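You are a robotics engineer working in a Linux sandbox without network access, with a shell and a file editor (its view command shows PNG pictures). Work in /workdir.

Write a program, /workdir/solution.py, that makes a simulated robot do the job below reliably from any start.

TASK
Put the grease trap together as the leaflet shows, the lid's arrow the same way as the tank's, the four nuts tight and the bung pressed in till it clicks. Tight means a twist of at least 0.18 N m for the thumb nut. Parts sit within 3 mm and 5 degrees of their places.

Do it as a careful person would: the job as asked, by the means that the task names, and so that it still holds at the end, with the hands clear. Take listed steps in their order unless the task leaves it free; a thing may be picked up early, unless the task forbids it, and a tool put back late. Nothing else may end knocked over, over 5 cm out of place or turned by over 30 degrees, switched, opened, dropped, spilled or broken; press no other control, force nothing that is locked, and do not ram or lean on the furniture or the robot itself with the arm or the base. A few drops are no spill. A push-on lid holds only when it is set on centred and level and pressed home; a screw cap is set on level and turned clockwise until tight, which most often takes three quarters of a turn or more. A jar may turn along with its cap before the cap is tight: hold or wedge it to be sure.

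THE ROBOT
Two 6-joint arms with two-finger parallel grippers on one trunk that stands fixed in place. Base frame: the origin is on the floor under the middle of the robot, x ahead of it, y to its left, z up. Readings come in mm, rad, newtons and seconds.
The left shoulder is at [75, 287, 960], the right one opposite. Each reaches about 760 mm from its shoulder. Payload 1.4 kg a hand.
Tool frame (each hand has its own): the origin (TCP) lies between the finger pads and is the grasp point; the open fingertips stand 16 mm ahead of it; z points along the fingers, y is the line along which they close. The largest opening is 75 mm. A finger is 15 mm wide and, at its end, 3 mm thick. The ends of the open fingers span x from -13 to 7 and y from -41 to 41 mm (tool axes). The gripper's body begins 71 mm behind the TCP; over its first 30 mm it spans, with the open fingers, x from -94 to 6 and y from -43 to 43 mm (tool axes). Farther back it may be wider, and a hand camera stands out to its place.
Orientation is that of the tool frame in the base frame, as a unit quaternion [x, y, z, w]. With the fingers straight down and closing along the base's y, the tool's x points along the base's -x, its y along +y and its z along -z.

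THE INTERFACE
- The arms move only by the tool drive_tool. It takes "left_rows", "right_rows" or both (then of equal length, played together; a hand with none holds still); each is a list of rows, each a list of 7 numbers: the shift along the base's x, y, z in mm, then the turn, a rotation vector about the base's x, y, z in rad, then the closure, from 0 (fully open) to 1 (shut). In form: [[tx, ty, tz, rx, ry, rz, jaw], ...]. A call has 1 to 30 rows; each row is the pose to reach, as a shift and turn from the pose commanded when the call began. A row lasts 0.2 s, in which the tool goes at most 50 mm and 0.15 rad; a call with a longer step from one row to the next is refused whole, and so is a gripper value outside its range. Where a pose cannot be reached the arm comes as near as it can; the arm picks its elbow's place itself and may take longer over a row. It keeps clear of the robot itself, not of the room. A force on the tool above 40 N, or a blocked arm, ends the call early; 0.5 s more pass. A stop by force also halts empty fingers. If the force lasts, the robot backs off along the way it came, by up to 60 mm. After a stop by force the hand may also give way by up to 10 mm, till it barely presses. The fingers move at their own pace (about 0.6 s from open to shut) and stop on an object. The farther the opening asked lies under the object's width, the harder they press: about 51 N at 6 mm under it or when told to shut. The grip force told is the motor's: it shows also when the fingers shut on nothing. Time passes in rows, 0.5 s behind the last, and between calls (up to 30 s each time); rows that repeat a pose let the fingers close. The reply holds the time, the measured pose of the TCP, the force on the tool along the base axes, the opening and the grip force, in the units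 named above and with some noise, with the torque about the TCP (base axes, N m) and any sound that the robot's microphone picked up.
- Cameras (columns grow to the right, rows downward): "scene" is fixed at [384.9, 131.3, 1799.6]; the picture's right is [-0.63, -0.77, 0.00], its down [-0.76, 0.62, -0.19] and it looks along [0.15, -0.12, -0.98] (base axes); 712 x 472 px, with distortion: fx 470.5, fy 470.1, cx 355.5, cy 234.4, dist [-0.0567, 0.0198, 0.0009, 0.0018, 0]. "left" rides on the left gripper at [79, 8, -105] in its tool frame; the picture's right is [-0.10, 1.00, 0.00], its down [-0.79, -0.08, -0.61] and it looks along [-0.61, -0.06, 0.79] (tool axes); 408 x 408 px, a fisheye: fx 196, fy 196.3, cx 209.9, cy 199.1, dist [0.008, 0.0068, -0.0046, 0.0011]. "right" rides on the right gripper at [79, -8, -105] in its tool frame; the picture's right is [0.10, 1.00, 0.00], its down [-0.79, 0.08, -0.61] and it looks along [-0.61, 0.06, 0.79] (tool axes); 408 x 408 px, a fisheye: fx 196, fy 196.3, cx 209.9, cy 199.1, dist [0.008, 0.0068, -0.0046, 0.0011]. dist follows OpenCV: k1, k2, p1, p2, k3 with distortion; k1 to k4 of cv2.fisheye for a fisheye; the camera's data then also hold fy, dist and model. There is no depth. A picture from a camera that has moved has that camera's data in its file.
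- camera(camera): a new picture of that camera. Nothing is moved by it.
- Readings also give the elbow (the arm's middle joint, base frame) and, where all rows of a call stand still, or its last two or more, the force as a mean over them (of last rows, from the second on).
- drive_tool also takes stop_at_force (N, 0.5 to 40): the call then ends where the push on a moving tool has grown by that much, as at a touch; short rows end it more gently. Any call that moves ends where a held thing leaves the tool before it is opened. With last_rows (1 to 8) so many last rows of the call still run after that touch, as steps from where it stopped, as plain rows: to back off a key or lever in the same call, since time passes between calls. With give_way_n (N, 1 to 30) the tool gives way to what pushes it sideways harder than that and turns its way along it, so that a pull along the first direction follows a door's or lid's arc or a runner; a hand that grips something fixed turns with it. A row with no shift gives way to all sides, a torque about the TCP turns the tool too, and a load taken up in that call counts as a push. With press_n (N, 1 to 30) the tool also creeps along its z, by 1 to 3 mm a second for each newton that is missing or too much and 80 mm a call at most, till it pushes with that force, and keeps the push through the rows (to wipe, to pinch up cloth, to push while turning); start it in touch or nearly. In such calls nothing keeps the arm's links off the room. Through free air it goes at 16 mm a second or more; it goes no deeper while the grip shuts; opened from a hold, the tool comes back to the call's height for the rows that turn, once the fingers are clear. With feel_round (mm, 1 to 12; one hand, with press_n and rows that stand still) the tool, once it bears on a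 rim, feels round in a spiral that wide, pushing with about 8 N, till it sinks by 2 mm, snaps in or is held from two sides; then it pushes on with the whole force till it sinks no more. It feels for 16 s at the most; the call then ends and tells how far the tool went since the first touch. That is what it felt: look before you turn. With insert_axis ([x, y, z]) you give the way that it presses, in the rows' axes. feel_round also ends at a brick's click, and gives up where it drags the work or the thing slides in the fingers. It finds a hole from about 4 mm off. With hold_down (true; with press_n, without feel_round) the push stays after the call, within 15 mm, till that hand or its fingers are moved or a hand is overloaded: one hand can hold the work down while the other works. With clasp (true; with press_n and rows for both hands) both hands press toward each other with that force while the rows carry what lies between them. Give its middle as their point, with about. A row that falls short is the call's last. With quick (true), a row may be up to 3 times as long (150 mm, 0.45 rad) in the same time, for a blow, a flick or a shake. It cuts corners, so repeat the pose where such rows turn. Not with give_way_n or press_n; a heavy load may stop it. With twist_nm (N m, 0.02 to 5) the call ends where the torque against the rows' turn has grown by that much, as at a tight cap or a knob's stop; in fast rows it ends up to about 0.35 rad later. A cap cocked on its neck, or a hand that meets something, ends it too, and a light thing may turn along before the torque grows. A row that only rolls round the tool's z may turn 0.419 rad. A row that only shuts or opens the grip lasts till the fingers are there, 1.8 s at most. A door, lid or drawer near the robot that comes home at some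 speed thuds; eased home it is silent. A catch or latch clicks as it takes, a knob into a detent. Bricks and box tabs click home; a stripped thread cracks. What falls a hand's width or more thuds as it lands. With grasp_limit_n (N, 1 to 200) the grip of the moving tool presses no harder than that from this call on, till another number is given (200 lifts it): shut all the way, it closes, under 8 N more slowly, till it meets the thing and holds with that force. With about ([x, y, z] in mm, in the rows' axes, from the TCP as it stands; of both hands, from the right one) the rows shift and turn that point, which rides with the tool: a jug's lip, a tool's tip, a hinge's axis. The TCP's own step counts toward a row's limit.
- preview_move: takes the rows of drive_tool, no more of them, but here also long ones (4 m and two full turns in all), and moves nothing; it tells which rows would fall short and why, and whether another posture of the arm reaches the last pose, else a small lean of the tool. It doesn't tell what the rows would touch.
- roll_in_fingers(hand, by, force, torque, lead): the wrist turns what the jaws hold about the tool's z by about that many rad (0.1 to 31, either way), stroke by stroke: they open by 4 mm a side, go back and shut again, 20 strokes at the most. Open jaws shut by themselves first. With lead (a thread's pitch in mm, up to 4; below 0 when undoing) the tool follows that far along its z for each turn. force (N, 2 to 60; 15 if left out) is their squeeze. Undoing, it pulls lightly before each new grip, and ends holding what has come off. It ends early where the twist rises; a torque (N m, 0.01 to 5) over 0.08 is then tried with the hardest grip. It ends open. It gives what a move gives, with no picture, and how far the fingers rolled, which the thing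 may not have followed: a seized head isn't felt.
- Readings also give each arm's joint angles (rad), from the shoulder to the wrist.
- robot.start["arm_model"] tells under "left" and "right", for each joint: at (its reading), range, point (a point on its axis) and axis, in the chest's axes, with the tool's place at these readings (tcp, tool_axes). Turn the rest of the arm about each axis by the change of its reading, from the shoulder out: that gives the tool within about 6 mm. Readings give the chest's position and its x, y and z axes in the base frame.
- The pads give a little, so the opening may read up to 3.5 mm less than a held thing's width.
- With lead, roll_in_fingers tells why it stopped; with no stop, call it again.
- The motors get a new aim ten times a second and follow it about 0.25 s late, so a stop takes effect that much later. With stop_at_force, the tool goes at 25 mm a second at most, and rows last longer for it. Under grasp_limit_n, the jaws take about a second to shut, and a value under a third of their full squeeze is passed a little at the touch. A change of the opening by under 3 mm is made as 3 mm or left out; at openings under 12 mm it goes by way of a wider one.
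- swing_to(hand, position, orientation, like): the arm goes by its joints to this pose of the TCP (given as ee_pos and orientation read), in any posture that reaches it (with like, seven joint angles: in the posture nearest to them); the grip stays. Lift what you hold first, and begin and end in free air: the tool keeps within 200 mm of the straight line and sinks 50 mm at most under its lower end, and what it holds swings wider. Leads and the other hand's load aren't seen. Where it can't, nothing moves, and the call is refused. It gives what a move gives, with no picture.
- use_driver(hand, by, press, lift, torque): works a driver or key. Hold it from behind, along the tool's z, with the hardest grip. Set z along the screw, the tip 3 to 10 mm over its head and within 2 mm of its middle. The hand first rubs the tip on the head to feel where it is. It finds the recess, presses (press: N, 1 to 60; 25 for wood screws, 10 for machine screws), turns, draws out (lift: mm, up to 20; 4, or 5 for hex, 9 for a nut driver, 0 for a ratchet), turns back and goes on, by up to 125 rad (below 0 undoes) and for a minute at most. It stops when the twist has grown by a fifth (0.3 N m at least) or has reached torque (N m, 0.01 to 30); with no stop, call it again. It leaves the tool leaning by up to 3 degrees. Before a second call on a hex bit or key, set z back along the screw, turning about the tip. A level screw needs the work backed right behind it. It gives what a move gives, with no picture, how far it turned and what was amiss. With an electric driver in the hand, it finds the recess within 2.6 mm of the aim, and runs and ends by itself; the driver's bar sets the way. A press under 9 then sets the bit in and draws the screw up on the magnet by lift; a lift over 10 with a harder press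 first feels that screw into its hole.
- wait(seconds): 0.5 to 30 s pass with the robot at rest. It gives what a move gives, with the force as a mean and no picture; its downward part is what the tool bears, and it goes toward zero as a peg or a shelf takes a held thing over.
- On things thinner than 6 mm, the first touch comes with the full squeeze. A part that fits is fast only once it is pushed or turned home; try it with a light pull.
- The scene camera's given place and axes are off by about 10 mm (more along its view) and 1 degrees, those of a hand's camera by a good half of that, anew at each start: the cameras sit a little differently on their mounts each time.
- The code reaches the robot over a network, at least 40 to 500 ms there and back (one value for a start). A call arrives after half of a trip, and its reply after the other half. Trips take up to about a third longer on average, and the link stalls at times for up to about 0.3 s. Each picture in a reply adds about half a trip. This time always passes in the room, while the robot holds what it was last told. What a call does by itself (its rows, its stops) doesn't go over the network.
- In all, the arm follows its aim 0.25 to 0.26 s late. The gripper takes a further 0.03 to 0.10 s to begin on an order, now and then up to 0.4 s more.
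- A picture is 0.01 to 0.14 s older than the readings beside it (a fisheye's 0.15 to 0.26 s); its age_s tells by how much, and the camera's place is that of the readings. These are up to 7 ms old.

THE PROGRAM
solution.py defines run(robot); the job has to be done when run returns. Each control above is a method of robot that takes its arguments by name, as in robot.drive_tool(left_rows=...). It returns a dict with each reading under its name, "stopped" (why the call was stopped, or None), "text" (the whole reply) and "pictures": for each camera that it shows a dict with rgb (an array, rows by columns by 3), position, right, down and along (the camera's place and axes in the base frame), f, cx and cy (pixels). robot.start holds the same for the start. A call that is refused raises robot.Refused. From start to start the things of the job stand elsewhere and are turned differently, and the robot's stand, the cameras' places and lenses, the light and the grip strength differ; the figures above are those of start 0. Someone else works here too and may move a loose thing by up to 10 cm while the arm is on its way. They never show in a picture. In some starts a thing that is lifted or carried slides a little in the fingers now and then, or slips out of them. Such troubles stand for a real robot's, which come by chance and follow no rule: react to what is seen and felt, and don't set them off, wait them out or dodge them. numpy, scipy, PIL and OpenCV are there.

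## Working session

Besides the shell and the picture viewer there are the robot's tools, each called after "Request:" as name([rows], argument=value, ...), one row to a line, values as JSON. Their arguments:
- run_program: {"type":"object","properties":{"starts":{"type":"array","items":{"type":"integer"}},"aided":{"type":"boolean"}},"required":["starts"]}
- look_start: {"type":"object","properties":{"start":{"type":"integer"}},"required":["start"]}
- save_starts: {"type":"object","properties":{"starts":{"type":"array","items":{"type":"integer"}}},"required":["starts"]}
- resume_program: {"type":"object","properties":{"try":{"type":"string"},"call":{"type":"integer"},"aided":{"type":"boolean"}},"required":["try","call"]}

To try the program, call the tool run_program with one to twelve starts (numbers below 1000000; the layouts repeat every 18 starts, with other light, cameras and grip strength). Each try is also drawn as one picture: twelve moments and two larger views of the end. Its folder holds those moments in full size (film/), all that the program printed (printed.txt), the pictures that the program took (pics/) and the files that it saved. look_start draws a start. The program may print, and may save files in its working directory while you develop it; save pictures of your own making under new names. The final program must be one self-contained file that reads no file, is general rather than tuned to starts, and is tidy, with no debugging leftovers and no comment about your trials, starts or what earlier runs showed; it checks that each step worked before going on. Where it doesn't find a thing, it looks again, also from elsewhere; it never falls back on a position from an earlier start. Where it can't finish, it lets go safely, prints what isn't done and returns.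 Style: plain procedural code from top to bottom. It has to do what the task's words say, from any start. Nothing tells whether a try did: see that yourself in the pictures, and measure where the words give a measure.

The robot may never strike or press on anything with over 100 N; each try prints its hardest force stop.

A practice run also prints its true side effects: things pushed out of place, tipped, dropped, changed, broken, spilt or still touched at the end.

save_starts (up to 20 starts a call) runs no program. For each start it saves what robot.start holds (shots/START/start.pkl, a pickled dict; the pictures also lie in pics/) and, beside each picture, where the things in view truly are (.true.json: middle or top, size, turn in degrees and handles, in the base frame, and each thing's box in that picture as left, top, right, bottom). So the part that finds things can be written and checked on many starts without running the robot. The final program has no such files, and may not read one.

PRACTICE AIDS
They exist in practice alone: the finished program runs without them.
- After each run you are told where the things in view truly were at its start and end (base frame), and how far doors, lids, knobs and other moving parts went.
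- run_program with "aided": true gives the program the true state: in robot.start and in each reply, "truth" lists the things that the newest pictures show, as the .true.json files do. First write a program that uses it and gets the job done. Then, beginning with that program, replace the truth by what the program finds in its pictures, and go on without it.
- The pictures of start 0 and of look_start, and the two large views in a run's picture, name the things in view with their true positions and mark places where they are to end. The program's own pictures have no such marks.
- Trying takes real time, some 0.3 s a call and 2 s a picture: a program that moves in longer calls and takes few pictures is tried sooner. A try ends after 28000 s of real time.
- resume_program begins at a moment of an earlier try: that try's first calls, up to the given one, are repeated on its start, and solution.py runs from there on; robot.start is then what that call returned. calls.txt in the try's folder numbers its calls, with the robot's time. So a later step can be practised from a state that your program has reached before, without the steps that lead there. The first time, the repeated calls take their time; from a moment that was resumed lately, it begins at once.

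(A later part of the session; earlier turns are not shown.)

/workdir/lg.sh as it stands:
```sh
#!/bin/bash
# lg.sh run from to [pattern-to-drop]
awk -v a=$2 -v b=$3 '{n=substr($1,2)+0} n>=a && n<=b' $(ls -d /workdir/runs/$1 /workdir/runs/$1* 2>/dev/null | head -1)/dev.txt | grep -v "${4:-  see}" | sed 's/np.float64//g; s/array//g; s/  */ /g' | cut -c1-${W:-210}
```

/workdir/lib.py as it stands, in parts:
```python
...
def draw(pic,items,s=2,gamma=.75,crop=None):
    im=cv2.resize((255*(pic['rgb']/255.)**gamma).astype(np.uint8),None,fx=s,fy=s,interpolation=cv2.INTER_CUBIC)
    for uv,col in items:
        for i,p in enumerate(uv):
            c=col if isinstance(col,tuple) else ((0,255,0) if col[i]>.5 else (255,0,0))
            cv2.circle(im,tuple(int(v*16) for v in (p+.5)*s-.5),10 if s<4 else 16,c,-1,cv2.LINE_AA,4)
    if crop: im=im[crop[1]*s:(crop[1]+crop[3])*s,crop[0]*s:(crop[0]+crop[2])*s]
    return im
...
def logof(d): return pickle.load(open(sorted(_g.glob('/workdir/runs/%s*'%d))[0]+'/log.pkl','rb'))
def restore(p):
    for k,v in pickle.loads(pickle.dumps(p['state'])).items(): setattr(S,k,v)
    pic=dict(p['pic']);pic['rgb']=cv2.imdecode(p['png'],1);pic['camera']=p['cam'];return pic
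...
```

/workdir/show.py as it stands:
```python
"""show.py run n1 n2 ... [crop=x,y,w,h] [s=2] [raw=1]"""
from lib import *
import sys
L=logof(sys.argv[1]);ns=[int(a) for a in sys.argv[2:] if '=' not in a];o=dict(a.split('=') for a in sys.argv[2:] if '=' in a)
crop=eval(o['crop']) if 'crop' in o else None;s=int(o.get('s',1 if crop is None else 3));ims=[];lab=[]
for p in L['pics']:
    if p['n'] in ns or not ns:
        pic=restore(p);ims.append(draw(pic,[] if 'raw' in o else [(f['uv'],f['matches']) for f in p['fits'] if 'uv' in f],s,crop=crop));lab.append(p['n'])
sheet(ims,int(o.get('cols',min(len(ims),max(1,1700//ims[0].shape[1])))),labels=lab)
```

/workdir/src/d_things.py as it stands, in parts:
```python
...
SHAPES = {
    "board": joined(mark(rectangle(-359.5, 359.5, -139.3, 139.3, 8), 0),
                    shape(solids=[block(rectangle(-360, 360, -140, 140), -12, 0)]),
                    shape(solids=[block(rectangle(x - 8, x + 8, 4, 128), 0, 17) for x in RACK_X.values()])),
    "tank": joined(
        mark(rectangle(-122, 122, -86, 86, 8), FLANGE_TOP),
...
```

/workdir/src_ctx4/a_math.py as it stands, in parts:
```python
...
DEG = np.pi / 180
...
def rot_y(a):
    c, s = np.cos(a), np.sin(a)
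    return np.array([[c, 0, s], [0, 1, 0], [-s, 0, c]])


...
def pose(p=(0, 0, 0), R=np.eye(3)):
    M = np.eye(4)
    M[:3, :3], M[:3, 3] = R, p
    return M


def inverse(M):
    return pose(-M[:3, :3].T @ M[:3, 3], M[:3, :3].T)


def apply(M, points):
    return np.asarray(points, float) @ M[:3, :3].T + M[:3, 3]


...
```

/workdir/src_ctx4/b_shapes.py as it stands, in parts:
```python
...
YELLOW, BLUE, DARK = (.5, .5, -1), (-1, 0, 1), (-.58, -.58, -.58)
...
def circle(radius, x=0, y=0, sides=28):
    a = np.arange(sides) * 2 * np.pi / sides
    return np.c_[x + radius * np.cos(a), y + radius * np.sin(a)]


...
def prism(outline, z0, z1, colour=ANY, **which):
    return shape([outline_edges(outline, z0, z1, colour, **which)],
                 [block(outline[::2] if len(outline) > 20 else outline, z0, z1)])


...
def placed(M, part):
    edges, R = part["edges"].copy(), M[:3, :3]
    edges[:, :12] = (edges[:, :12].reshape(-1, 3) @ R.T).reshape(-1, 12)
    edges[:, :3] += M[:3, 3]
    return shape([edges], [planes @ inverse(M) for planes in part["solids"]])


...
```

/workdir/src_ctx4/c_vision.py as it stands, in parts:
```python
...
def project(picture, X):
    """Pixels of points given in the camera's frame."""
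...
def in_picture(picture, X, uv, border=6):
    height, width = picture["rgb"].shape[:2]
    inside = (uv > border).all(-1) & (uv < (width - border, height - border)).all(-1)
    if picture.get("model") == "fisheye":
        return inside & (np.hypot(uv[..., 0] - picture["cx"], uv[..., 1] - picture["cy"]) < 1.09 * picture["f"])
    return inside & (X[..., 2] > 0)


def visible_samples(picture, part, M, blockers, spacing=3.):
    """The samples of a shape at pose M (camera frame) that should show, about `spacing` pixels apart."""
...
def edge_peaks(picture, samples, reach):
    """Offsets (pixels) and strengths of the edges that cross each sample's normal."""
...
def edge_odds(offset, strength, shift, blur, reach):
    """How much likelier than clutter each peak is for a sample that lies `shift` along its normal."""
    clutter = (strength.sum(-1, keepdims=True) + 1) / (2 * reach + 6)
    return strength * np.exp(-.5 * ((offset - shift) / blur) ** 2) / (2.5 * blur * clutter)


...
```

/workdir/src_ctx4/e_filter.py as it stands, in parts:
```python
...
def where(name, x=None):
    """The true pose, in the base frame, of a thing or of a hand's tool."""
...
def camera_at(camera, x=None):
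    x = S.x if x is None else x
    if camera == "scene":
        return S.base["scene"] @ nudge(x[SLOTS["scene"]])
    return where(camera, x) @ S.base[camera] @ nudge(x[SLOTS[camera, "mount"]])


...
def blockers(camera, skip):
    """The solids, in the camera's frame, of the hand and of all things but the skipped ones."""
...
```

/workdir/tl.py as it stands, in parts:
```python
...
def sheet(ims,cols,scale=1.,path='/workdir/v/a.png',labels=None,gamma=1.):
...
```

View /workdir/v/a.png

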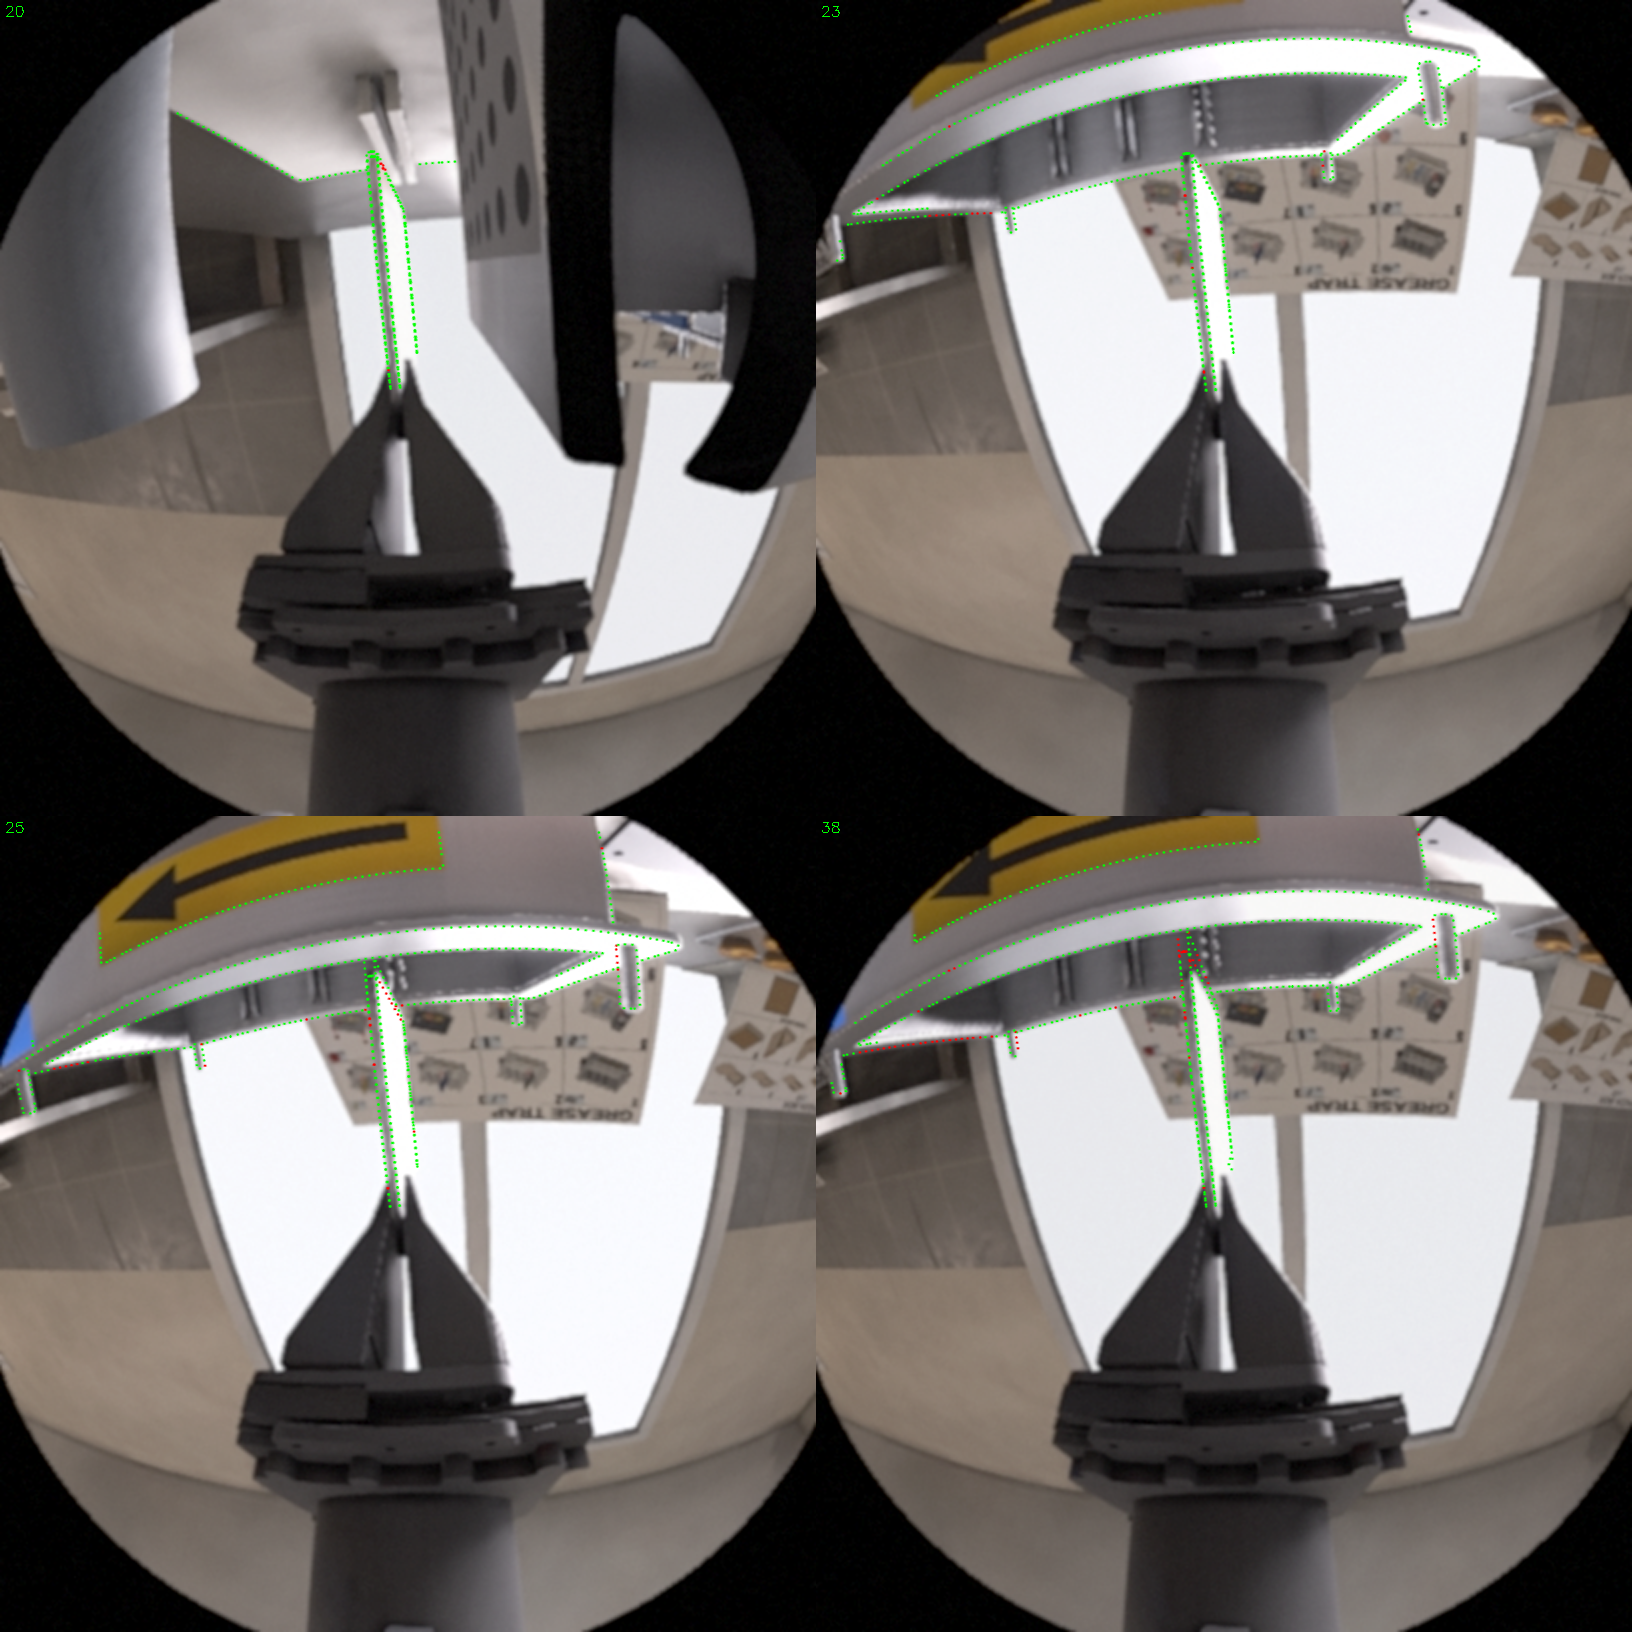

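```bash
cd /workdir && ./lg.sh 033_start14 0 200 | grep -v "^ \|^$\|^<\|^During\|^Trace" | cut -c1-200
```

```text
[0] == done finding the kit t=0 real=3
[0] far 0 402.05
[0] == done bringing the tank within reach t=0 real=3
[0] plan screen -24.93 left lean -2.5 [ -3.3 -42. 74.9] 76.00 take reach/room 7 3.30 short 24 leave reach/room [43, 67] -1.30
[4] plan screen -55.79 left lean -2.5 [ -3.3 -50. 74.9] 76.00 take reach/room -3 3.30 short 26 leave reach/room [60, 80] -1.30
[6] crept 2.91
[8] crept 2.38
[16] truth screen [289.3 26.5 0. ] yaw 0.00 tilt 0 | belief [290.9 21.9 0.3] yaw 0.5 tilt 0.2
[18] closing in [-11.2 -1.9 -2.5 0.6 -0.5 -1.2] F [-0.4 -1. 1.3] T [3. 1. 4.] open 25.90 grip 0.10 lag [ -4.2 28.4 -13.2 9.9 -6.6 4.2]
[23] closing in [-1.7 -0.2 -0.2 0.5 -0.1 -0.6] F [-7. 2.7 1. ] T [3. 1. 5.] open 25.90 grip 0.10 lag [ -3.6 5.4 2.3 -15.9 -6.6 4.7]
[23] closed in [-1.7 -0.2 -0.2 0.5 -0.1 -0.6]
[23] == round screen t=36 real=26
[24] shut F [-4.5 0.6 1.1] T [-16. 13. 14.] open 2.50 grip 53.40 lag [ -3.3 1.7 12.1 -21.6 -7.3 4.6]
[25] lifted 0.00 15.27 [10.1 2.9 1.4 0. 0.5 -0.1] F [ 1.6 -0.8 -3.5] T [-7. -5. 2.] open 2.50 grip 53.60 lag [ -1.3 -15.2 -15. 24.1 -0.5 -12.5]
[26] lifted 1.50 39.80 [-12.4 -1.8 -1.7 0. -1.1 -1.2] F [ 6. -3.1 -2.8] T [-8. 5. 2.] open 2.50 grip 54.20 lag [ -0.1 -8.5 -22.6 21.5 12.6 7.2]
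[28] load screen (109, (0.81), (25.3), ([0.1, 0.3, 0.2, 0.1, 0. , 0. ])) (109, (0.81), (24.7), ([0.1, 0.3, 0.2, 0.1, 0. , 0. ]))
[28] truth screen [288.9 23.7 40. ] yaw 0.00 tilt 5 | belief [289.7 17.3 41.2] yaw -0.0 tilt 5.2
[28] == took screen t=42 real=32
[31] load screen (109, (0.86), (31.0), ([-0. , 0.4, 0.3, 0.1, 0. , 0.1])) (109, (0.86), (31.0), ([-0. , 0.3, 0.4, 0.1, 0. , 0.1]))
[31] truth screen [-34.8 1.3 142. ] yaw 0.00 tilt 6 | belief [-34.2 0.4 143.3] yaw -0.5 tilt 5.8
[33] load screen (109, (0.84), (28.8), ([0. , 0.2, 0.2, 0.1, 0. , 0.1])) (107, (0.84), (29.1), ([ 0. , 0.3, 0.3, 0.1, -0. , 0.1]))
[33] truth screen [-38.6 -0.3 121. ] yaw 0.00 tilt 6 | belief [-37.8 -0.9 122.1] yaw -0.0 tilt 5.7
[35] load screen (111, (0.86), (31.2), ([0. , 0.2, 0.1, 0. , 0. , 0.1])) (109, (0.85), (30.2), ([-0. , 0.2, 0.4, 0.1, 0. , 0.1]))
[35] truth screen [-35.6 0.7 126. ] yaw 0.00 tilt 6 | belief [-35. -0.8 126.1] yaw -0.2 tilt 6.0
[41] load screen (47, (0.84), (11.8), ([ 0.1, 0.2, 0.1, 0.1, -0. , 0.1])) (50, (0.84), (12.5), ([ 0.1, 0.2, 2.8, 0.1, -0. , 0.1]))
[41] truth screen [-35.8 -0.7 80. ] yaw 0.00 tilt 0 | belief [-35.3 -1. 81.2] yaw -0.1 tilt 0.3
[41] in slot [ -0.6 -61.1 63.3 -0.4 58.9 63.1] F [ 0.6 -1.9 0.9] T [-1. 7. 7.] open 2.50 grip 53.80 lag [ -6.2 8.7 11.2 -10.4 -9. -11.4]
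[43] load screen
[43] truth screen [-35.2 -1.5 41. ] yaw 0.00 tilt 0 | belief [-35. -0.7 42.5] yaw -0.5 tilt 0.1
[43] down 26 0 [ 0.8 24.5 0. ] F [ 0.4 -0.7 1.7] T [-6. 4. 2.] open 2.50 grip 54.00 lag [-0.8 7.3 10.3 -0.5 -2.7 -5.1]
[47] crept 1.86
[49] truth screen [-35.8 -0.7 18. ] yaw 0.00 tilt 0 | belief [-35. -0.2 18.7] yaw -0.2 tilt 0.3
[49] left True [0.1 0.7 0.3]
[49] == done screen t=78 real=63
[49] plan baffle 11.97 left lean -2.5 [-3.4 0. 76.9] 44.00 take reach/room 14 9.30 short 0 leave reach/room [164, 118] 16.10
[55] truth baffle [189.1 24.8 0. ] yaw 0.00 tilt 0 | belief [190.1 24.9 0.2] yaw -0.2 tilt 0.2
[57] closing in [-6.7 -4.5 -4.1 1. -0.8 -0.7] F [-0.7 -0.6 1.1] T [1. 2. 3.] open 26.60 grip 0.10 lag [ -4. 25.8 -14.2 8.7 -8.1 -4.1]
[62] closing in [ 2.1 2.6 -0.5 -0. -0. 0.3] F [-5.7 1. 1.1] T [ 3. -6. 1.] open 26.60 grip 0.10 lag [ 2.6 15.7 0.8 12. -8.4 -2.6]
[65] closing in [ 0.3 0.6 0.1 0.3 -0.2 -0. ] F [ 3.5 -0.9 -0.5] T [-4. 2. -3.] open 26.60 grip 0.00 lag [-3. 7.1 -2.9 5.4 5.3 -1.2]
[65] closed in [ 0.3 0.6 0.1 0.3 -0.2 -0. ]
[65] == round baffle t=98 real=77
[66] shut F [ 1.7 -1.5 0.3] T [1. 4. 7.] open 1.90 grip 53.80 lag [-2.2 7.1 -4.2 7.3 5.6 0.2]
[67] lifted 0.00 25.05 [-0.1 -1.2 1.5 0.2 -0.4 -0.2] F [ 5.5 -0.9 -0.4] T [ 0. 2. -3.] open 1.90 grip 54.10 lag [ 0.1 -14.2 -18.7 23.1 -5. -0.4]
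[69] load baffle (136, (0.78), (37.6), ([ 0.1, 0.2, 0.1, 0. , 0. , -0. ])) (136, (0.78), (37.5), ([ 0.1, 0.1, 0.2, 0. , 0. , -0. ]))
[69] truth baffle [191.7 23. 40. ] yaw 0.00 tilt 4 | belief [192.1 25. 41.7] yaw -0.3 tilt 4.4
[69] == took baffle t=103 real=82
[72] crept 1.77
[74] load baffle (136, (0.79), (36.7), ([-0.2, 0.1, 0. , 0. , 0.2, 0.1])) (136, (0.79), (36.6), ([-0.2, 0. , 0.1, 0. , 0.2, 0.1]))
[74] truth baffle [ 10. -5. 147.] yaw 0.00 tilt 6 | belief [ 10.9 -1.4 148. ] yaw -0.2 tilt 6.0
[76] load baffle (136, (0.79), (35.9), ([-0.1, 0.2, 0.1, 0.1, 0.2, 0.1])) (136, (0.79), (36.0), ([-0.1, 0.1, 0.1, 0.1, 0.2, 0.1]))
[76] truth baffle [ 8.6 -4.8 125. ] yaw 1.00 tilt 6 | belief [ 10.5 -1.4 126.2] yaw 0.0 tilt 6.2
[82] load baffle (92, (0.8), (22.1), ([ 0.5, 0.4, 0.2, 0.2, -0.1, -0.1])) (115, (0.75), (25.6), ([ 0.2, 0.5, 14.5, 0.2, -0. , 0. ]))
[82] SLID
[82] truth baffle [ 9.8 -1.4 85. ] yaw 1.00 tilt 0 | belief [ 10.4 2.5 100.7] yaw 0.4 tilt 1.0
[82] in slot [ 1.1 -56.7 81.6 0.2 63.3 83.7] F [ 0.8 -0.4 1.4] T [2. 3. 1.] open 1.90 grip 54.10 lag [ -3.6 15.7 11.9 2.7 -18.8 -7.5]
[82] TROUBLE baffle the baffle does not enter its slot
[82] == trouble baffle t=126 real=98
[86] load baffle (140, (0.71), (26.3), ([-0.1, 0.6, 0.5, 0.1, 0.1, 0.1])) (135, (0.79), (34.6), ([ -0.2, -0.2, -14.5, -0. , 0.2, 0.1]))
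[86] SLID
[86] truth baffle [ 9.6 -2.8 134. ] yaw 0.00 tilt 6 | belief [ 10.3 0.6 135. ] yaw -0.1 tilt 6.4
[88] load baffle (136, (0.79), (36.2), ([-0.1, -0. , -0. , -0. , 0.1, 0. ])) (136, (0.79), (36.4), ([-0.1, 0. , -0. , 0. , 0.1, 0. ]))
[88] truth baffle [ 10.2 -3.6 125. ] yaw 1.00 tilt 6 | belief [ 11.1 0.3 126. ] yaw 0.1 tilt 6.5
[90] load baffle (136, (0.78), (35.5), ([-0.1, -0. , 0. , 0. , 0.1, 0. ])) (135, (0.78), (35.3), ([-0.1, 0. , 0.1, 0. , 0.1, 0. ]))
[90] truth baffle [ 9.2 -5.6 124. ] yaw 0.00 tilt 6 | belief [ 9.7 -2.1 125.1] yaw -0.1 tilt 6.1
[96] load baffle (92, (0.78), (22.5), ([ 0.3, 0.2, 0.3, 0.1, -0.1, -0.1])) (104, (0.81), (26.8), ([ 0.1, 0.2, 18.8, 0. , 0. , 0. ]))
[96] SLID
[96] truth baffle [ 9.8 -1.4 86. ] yaw 1.00 tilt 0 | belief [ 10.4 2.4 105.7] yaw 0.3 tilt 0.9
[96] in slot [ 0.9 -56.9 86.7 0.2 63.1 88.6] F [-0.3 -0.3 0.5] T [4. 3. 7.] open 1.90 grip 53.80 lag [ -4.6 17.2 11.2 1.1 -18.4 -6. ]
[96] TROUBLE baffle the baffle does not enter its slot
[96] == trouble baffle t=148 real=114
[96] EXC Traceback (most recent call last):
SystemExit
[96] end real=114
```

```bash
cd /workdir && python3 show.py 033_start14 52 65 74 82 s=2 cols=2
```

```text
(no output)
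```

View /workdir/v/a.png

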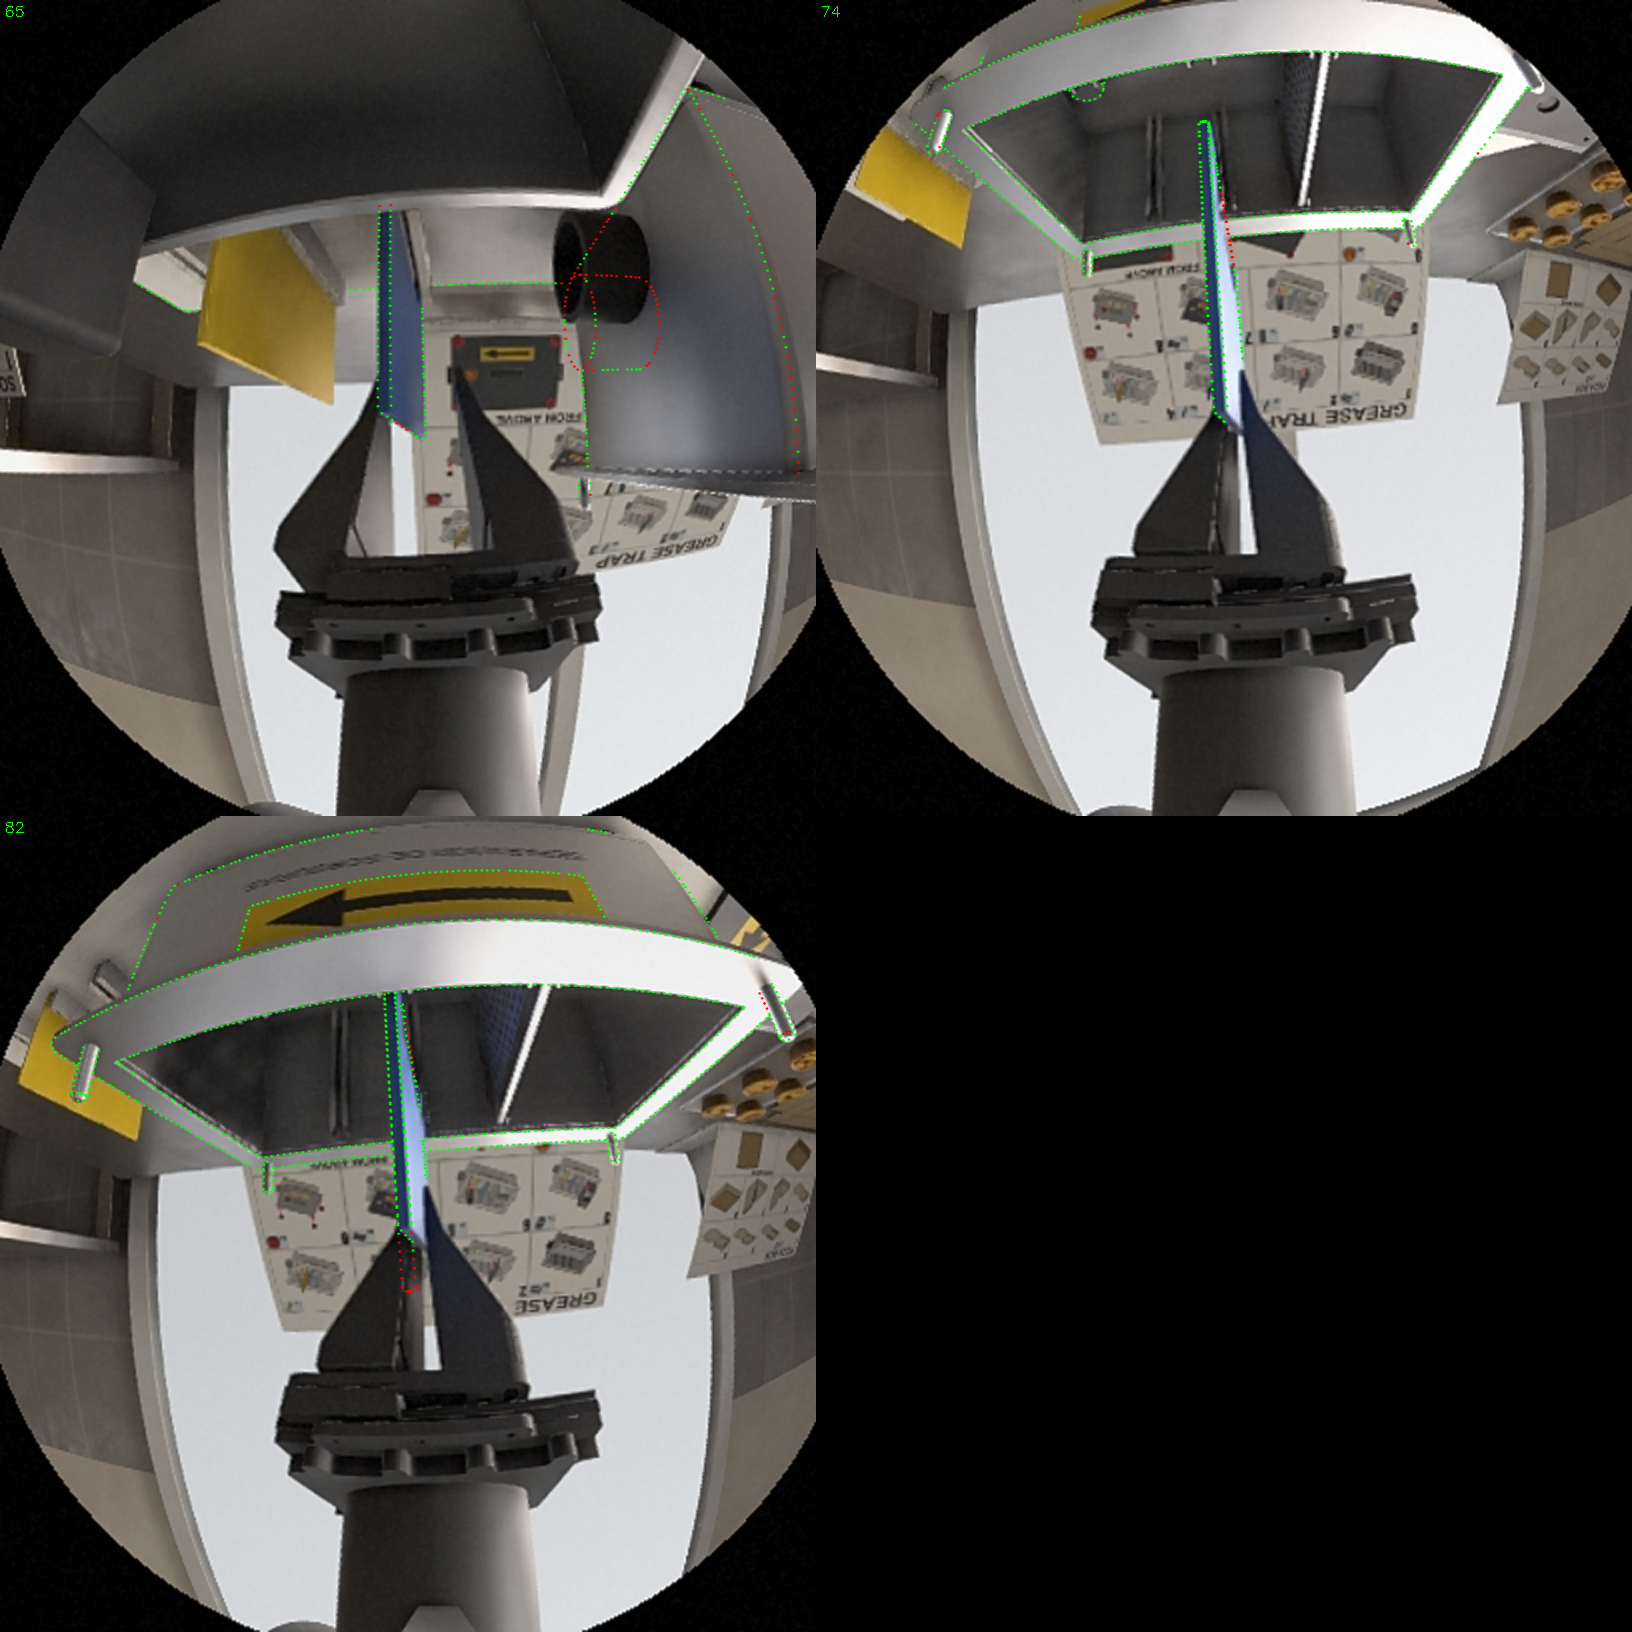

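```bash
cd /workdir && cat > s30.py <<'E'
from lib import *
import sys
ims=[];lab=[]
for run,ns in [('033_start14',(52,53,55,58,63,65)),('029_start6',None)]:
    L=logof(run)
    for p in L['pics']:
        if p['cam']=='scene' or (ns and p['n'] not in ns): continue
        pic=restore(p)
        M=inverse(camera_at(p['cam']))@where('tank'); c=inverse(M)[:3,3]
        X=apply(M,(132,0,60));uv=project(pic,X)
        if c[0]>150 and c[2]<230 and in_picture(pic,X,uv,30):
            s=visible_samples(pic,SHAPES['tank'],M,[])
            ims.append(draw(pic,[(s['uv'],(0,255,0))],2));lab.append('%s %d'%(run,p['n']));print(run,p['n'],c.round())
k=np.linspace(0,len(ims)-1,4).astype(int)
sheet([ims[i] for i in k],2,labels=[lab[i] for i in k])
E
python3 s30.py
```

```text
033_start14 53 [ 175. -141.  139.]
033_start14 65 [ 175. -121.  103.]
029_start6 58 [ 251. -197.  181.]
029_start6 60 [ 254. -197.  151.]
029_start6 70 [ 257. -188.  150.]
029_start6 104 [ 162. -158.  193.]
029_start6 106 [ 162. -156.  164.]
029_start6 109 [ 170. -135.  130.]
029_start6 113 [ 167. -136.  130.]
029_start6 116 [ 165. -143.  164.]
029_start6 134 [ 210. -181.  185.]
029_start6 136 [ 206. -179.  156.]
029_start6 142 [ 211. -160.  122.]
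029_start6 145 [ 211. -163.  121.]
029_start6 148 [ 210. -169.  154.]
029_start6 176 [ 328. -202.  172.]
029_start6 178 [ 327. -203.  141.]
029_start6 180 [ 315. -199.  119.]
029_start6 185 [ 317. -196.  122.]
029_start6 198 [ 337. -203.  173.]
029_start6 200 [ 335. -205.  142.]
029_start6 205 [ 325. -201.  121.]
029_start6 207 [ 324. -200.  121.]
```

View /workdir/v/a.png

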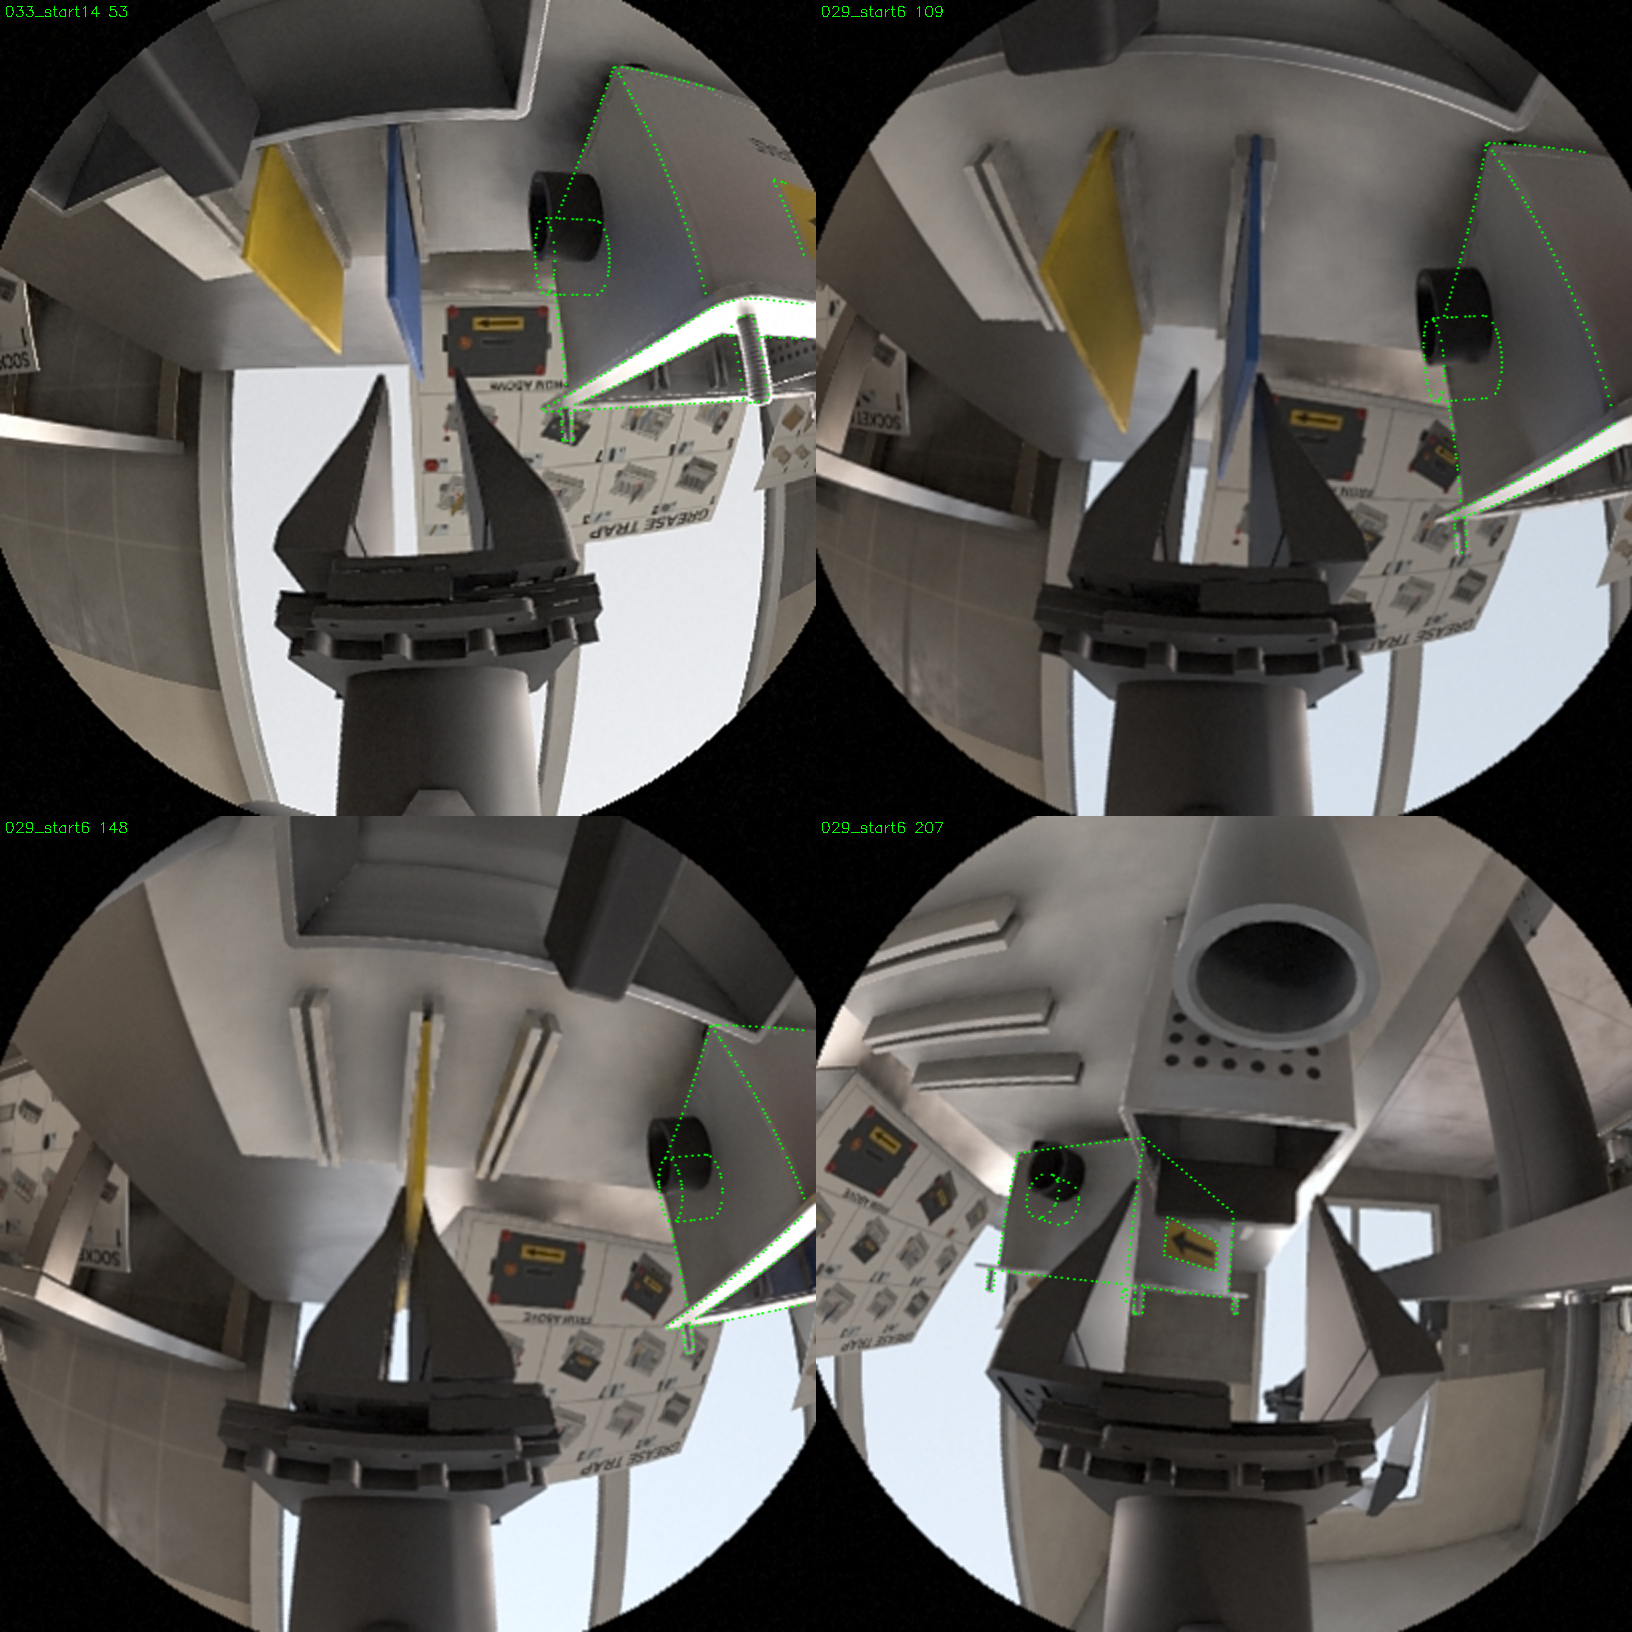

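```bash
cd /workdir && cat > s31.py <<'E'
from lib import *
import sys
views=[]
for run in ('033_start14','029_start6','033_start1'):
    L=logof(run)
    for p in L['pics']:
        if p['cam']=='scene': continue
        f=[f for f in p['fits'] if f['name']=='tank' and 'pose' in f and f['match']>.6]
        if not f: continue
        pic=restore(p);M=f[-1]['pose'];c=inverse(M)[:3,3]
        X=apply(M,(132,0,40));uv=project(pic,X)
        if c[0]>150 and c[2]<230 and in_picture(pic,X,uv,30): views.append((pic,M,blockers(p['cam'],('tank',))))
print(len(views))
def sc(z,r,e):
    part=placed(pose((0,0,z),rot_y(90*DEG)),prism(circle(r),109.5,e,DARK));t=0;n=0
    for pic,M,b in views:
        s=visible_samples(pic,part,M,b)
        if len(s['ids'])<8: continue
        o,st=edge_peaks(pic,s,5);od=edge_odds(o,st,0,.7,5).sum(1);t+=(od/(.4+od)).sum();n+=len(od)
    return t/n
res=sorted([(sc(z,r,e),z,r,e) for z in (36,38,39,40,41,42,44) for r in (18,19,20,21) for e in (131,132,133)],reverse=True)
for r in res[:8]: print(r)
E
python3 s31.py
```

```text
20
(np.float64(0.8198434236343655), 40, 19, 132)
(np.float64(0.8135869437320707), 40, 19, 133)
(np.float64(0.7957220244541686), 40, 20, 132)
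(np.float64(0.7897064716889194), 39, 19, 132)
(np.float64(0.7882332580138155), 40, 19, 131)
(np.float64(0.7831855728451896), 41, 19, 132)
(np.float64(0.7830969520961698), 41, 19, 133)
(np.float64(0.7806092596499832), 40, 20, 133)
```

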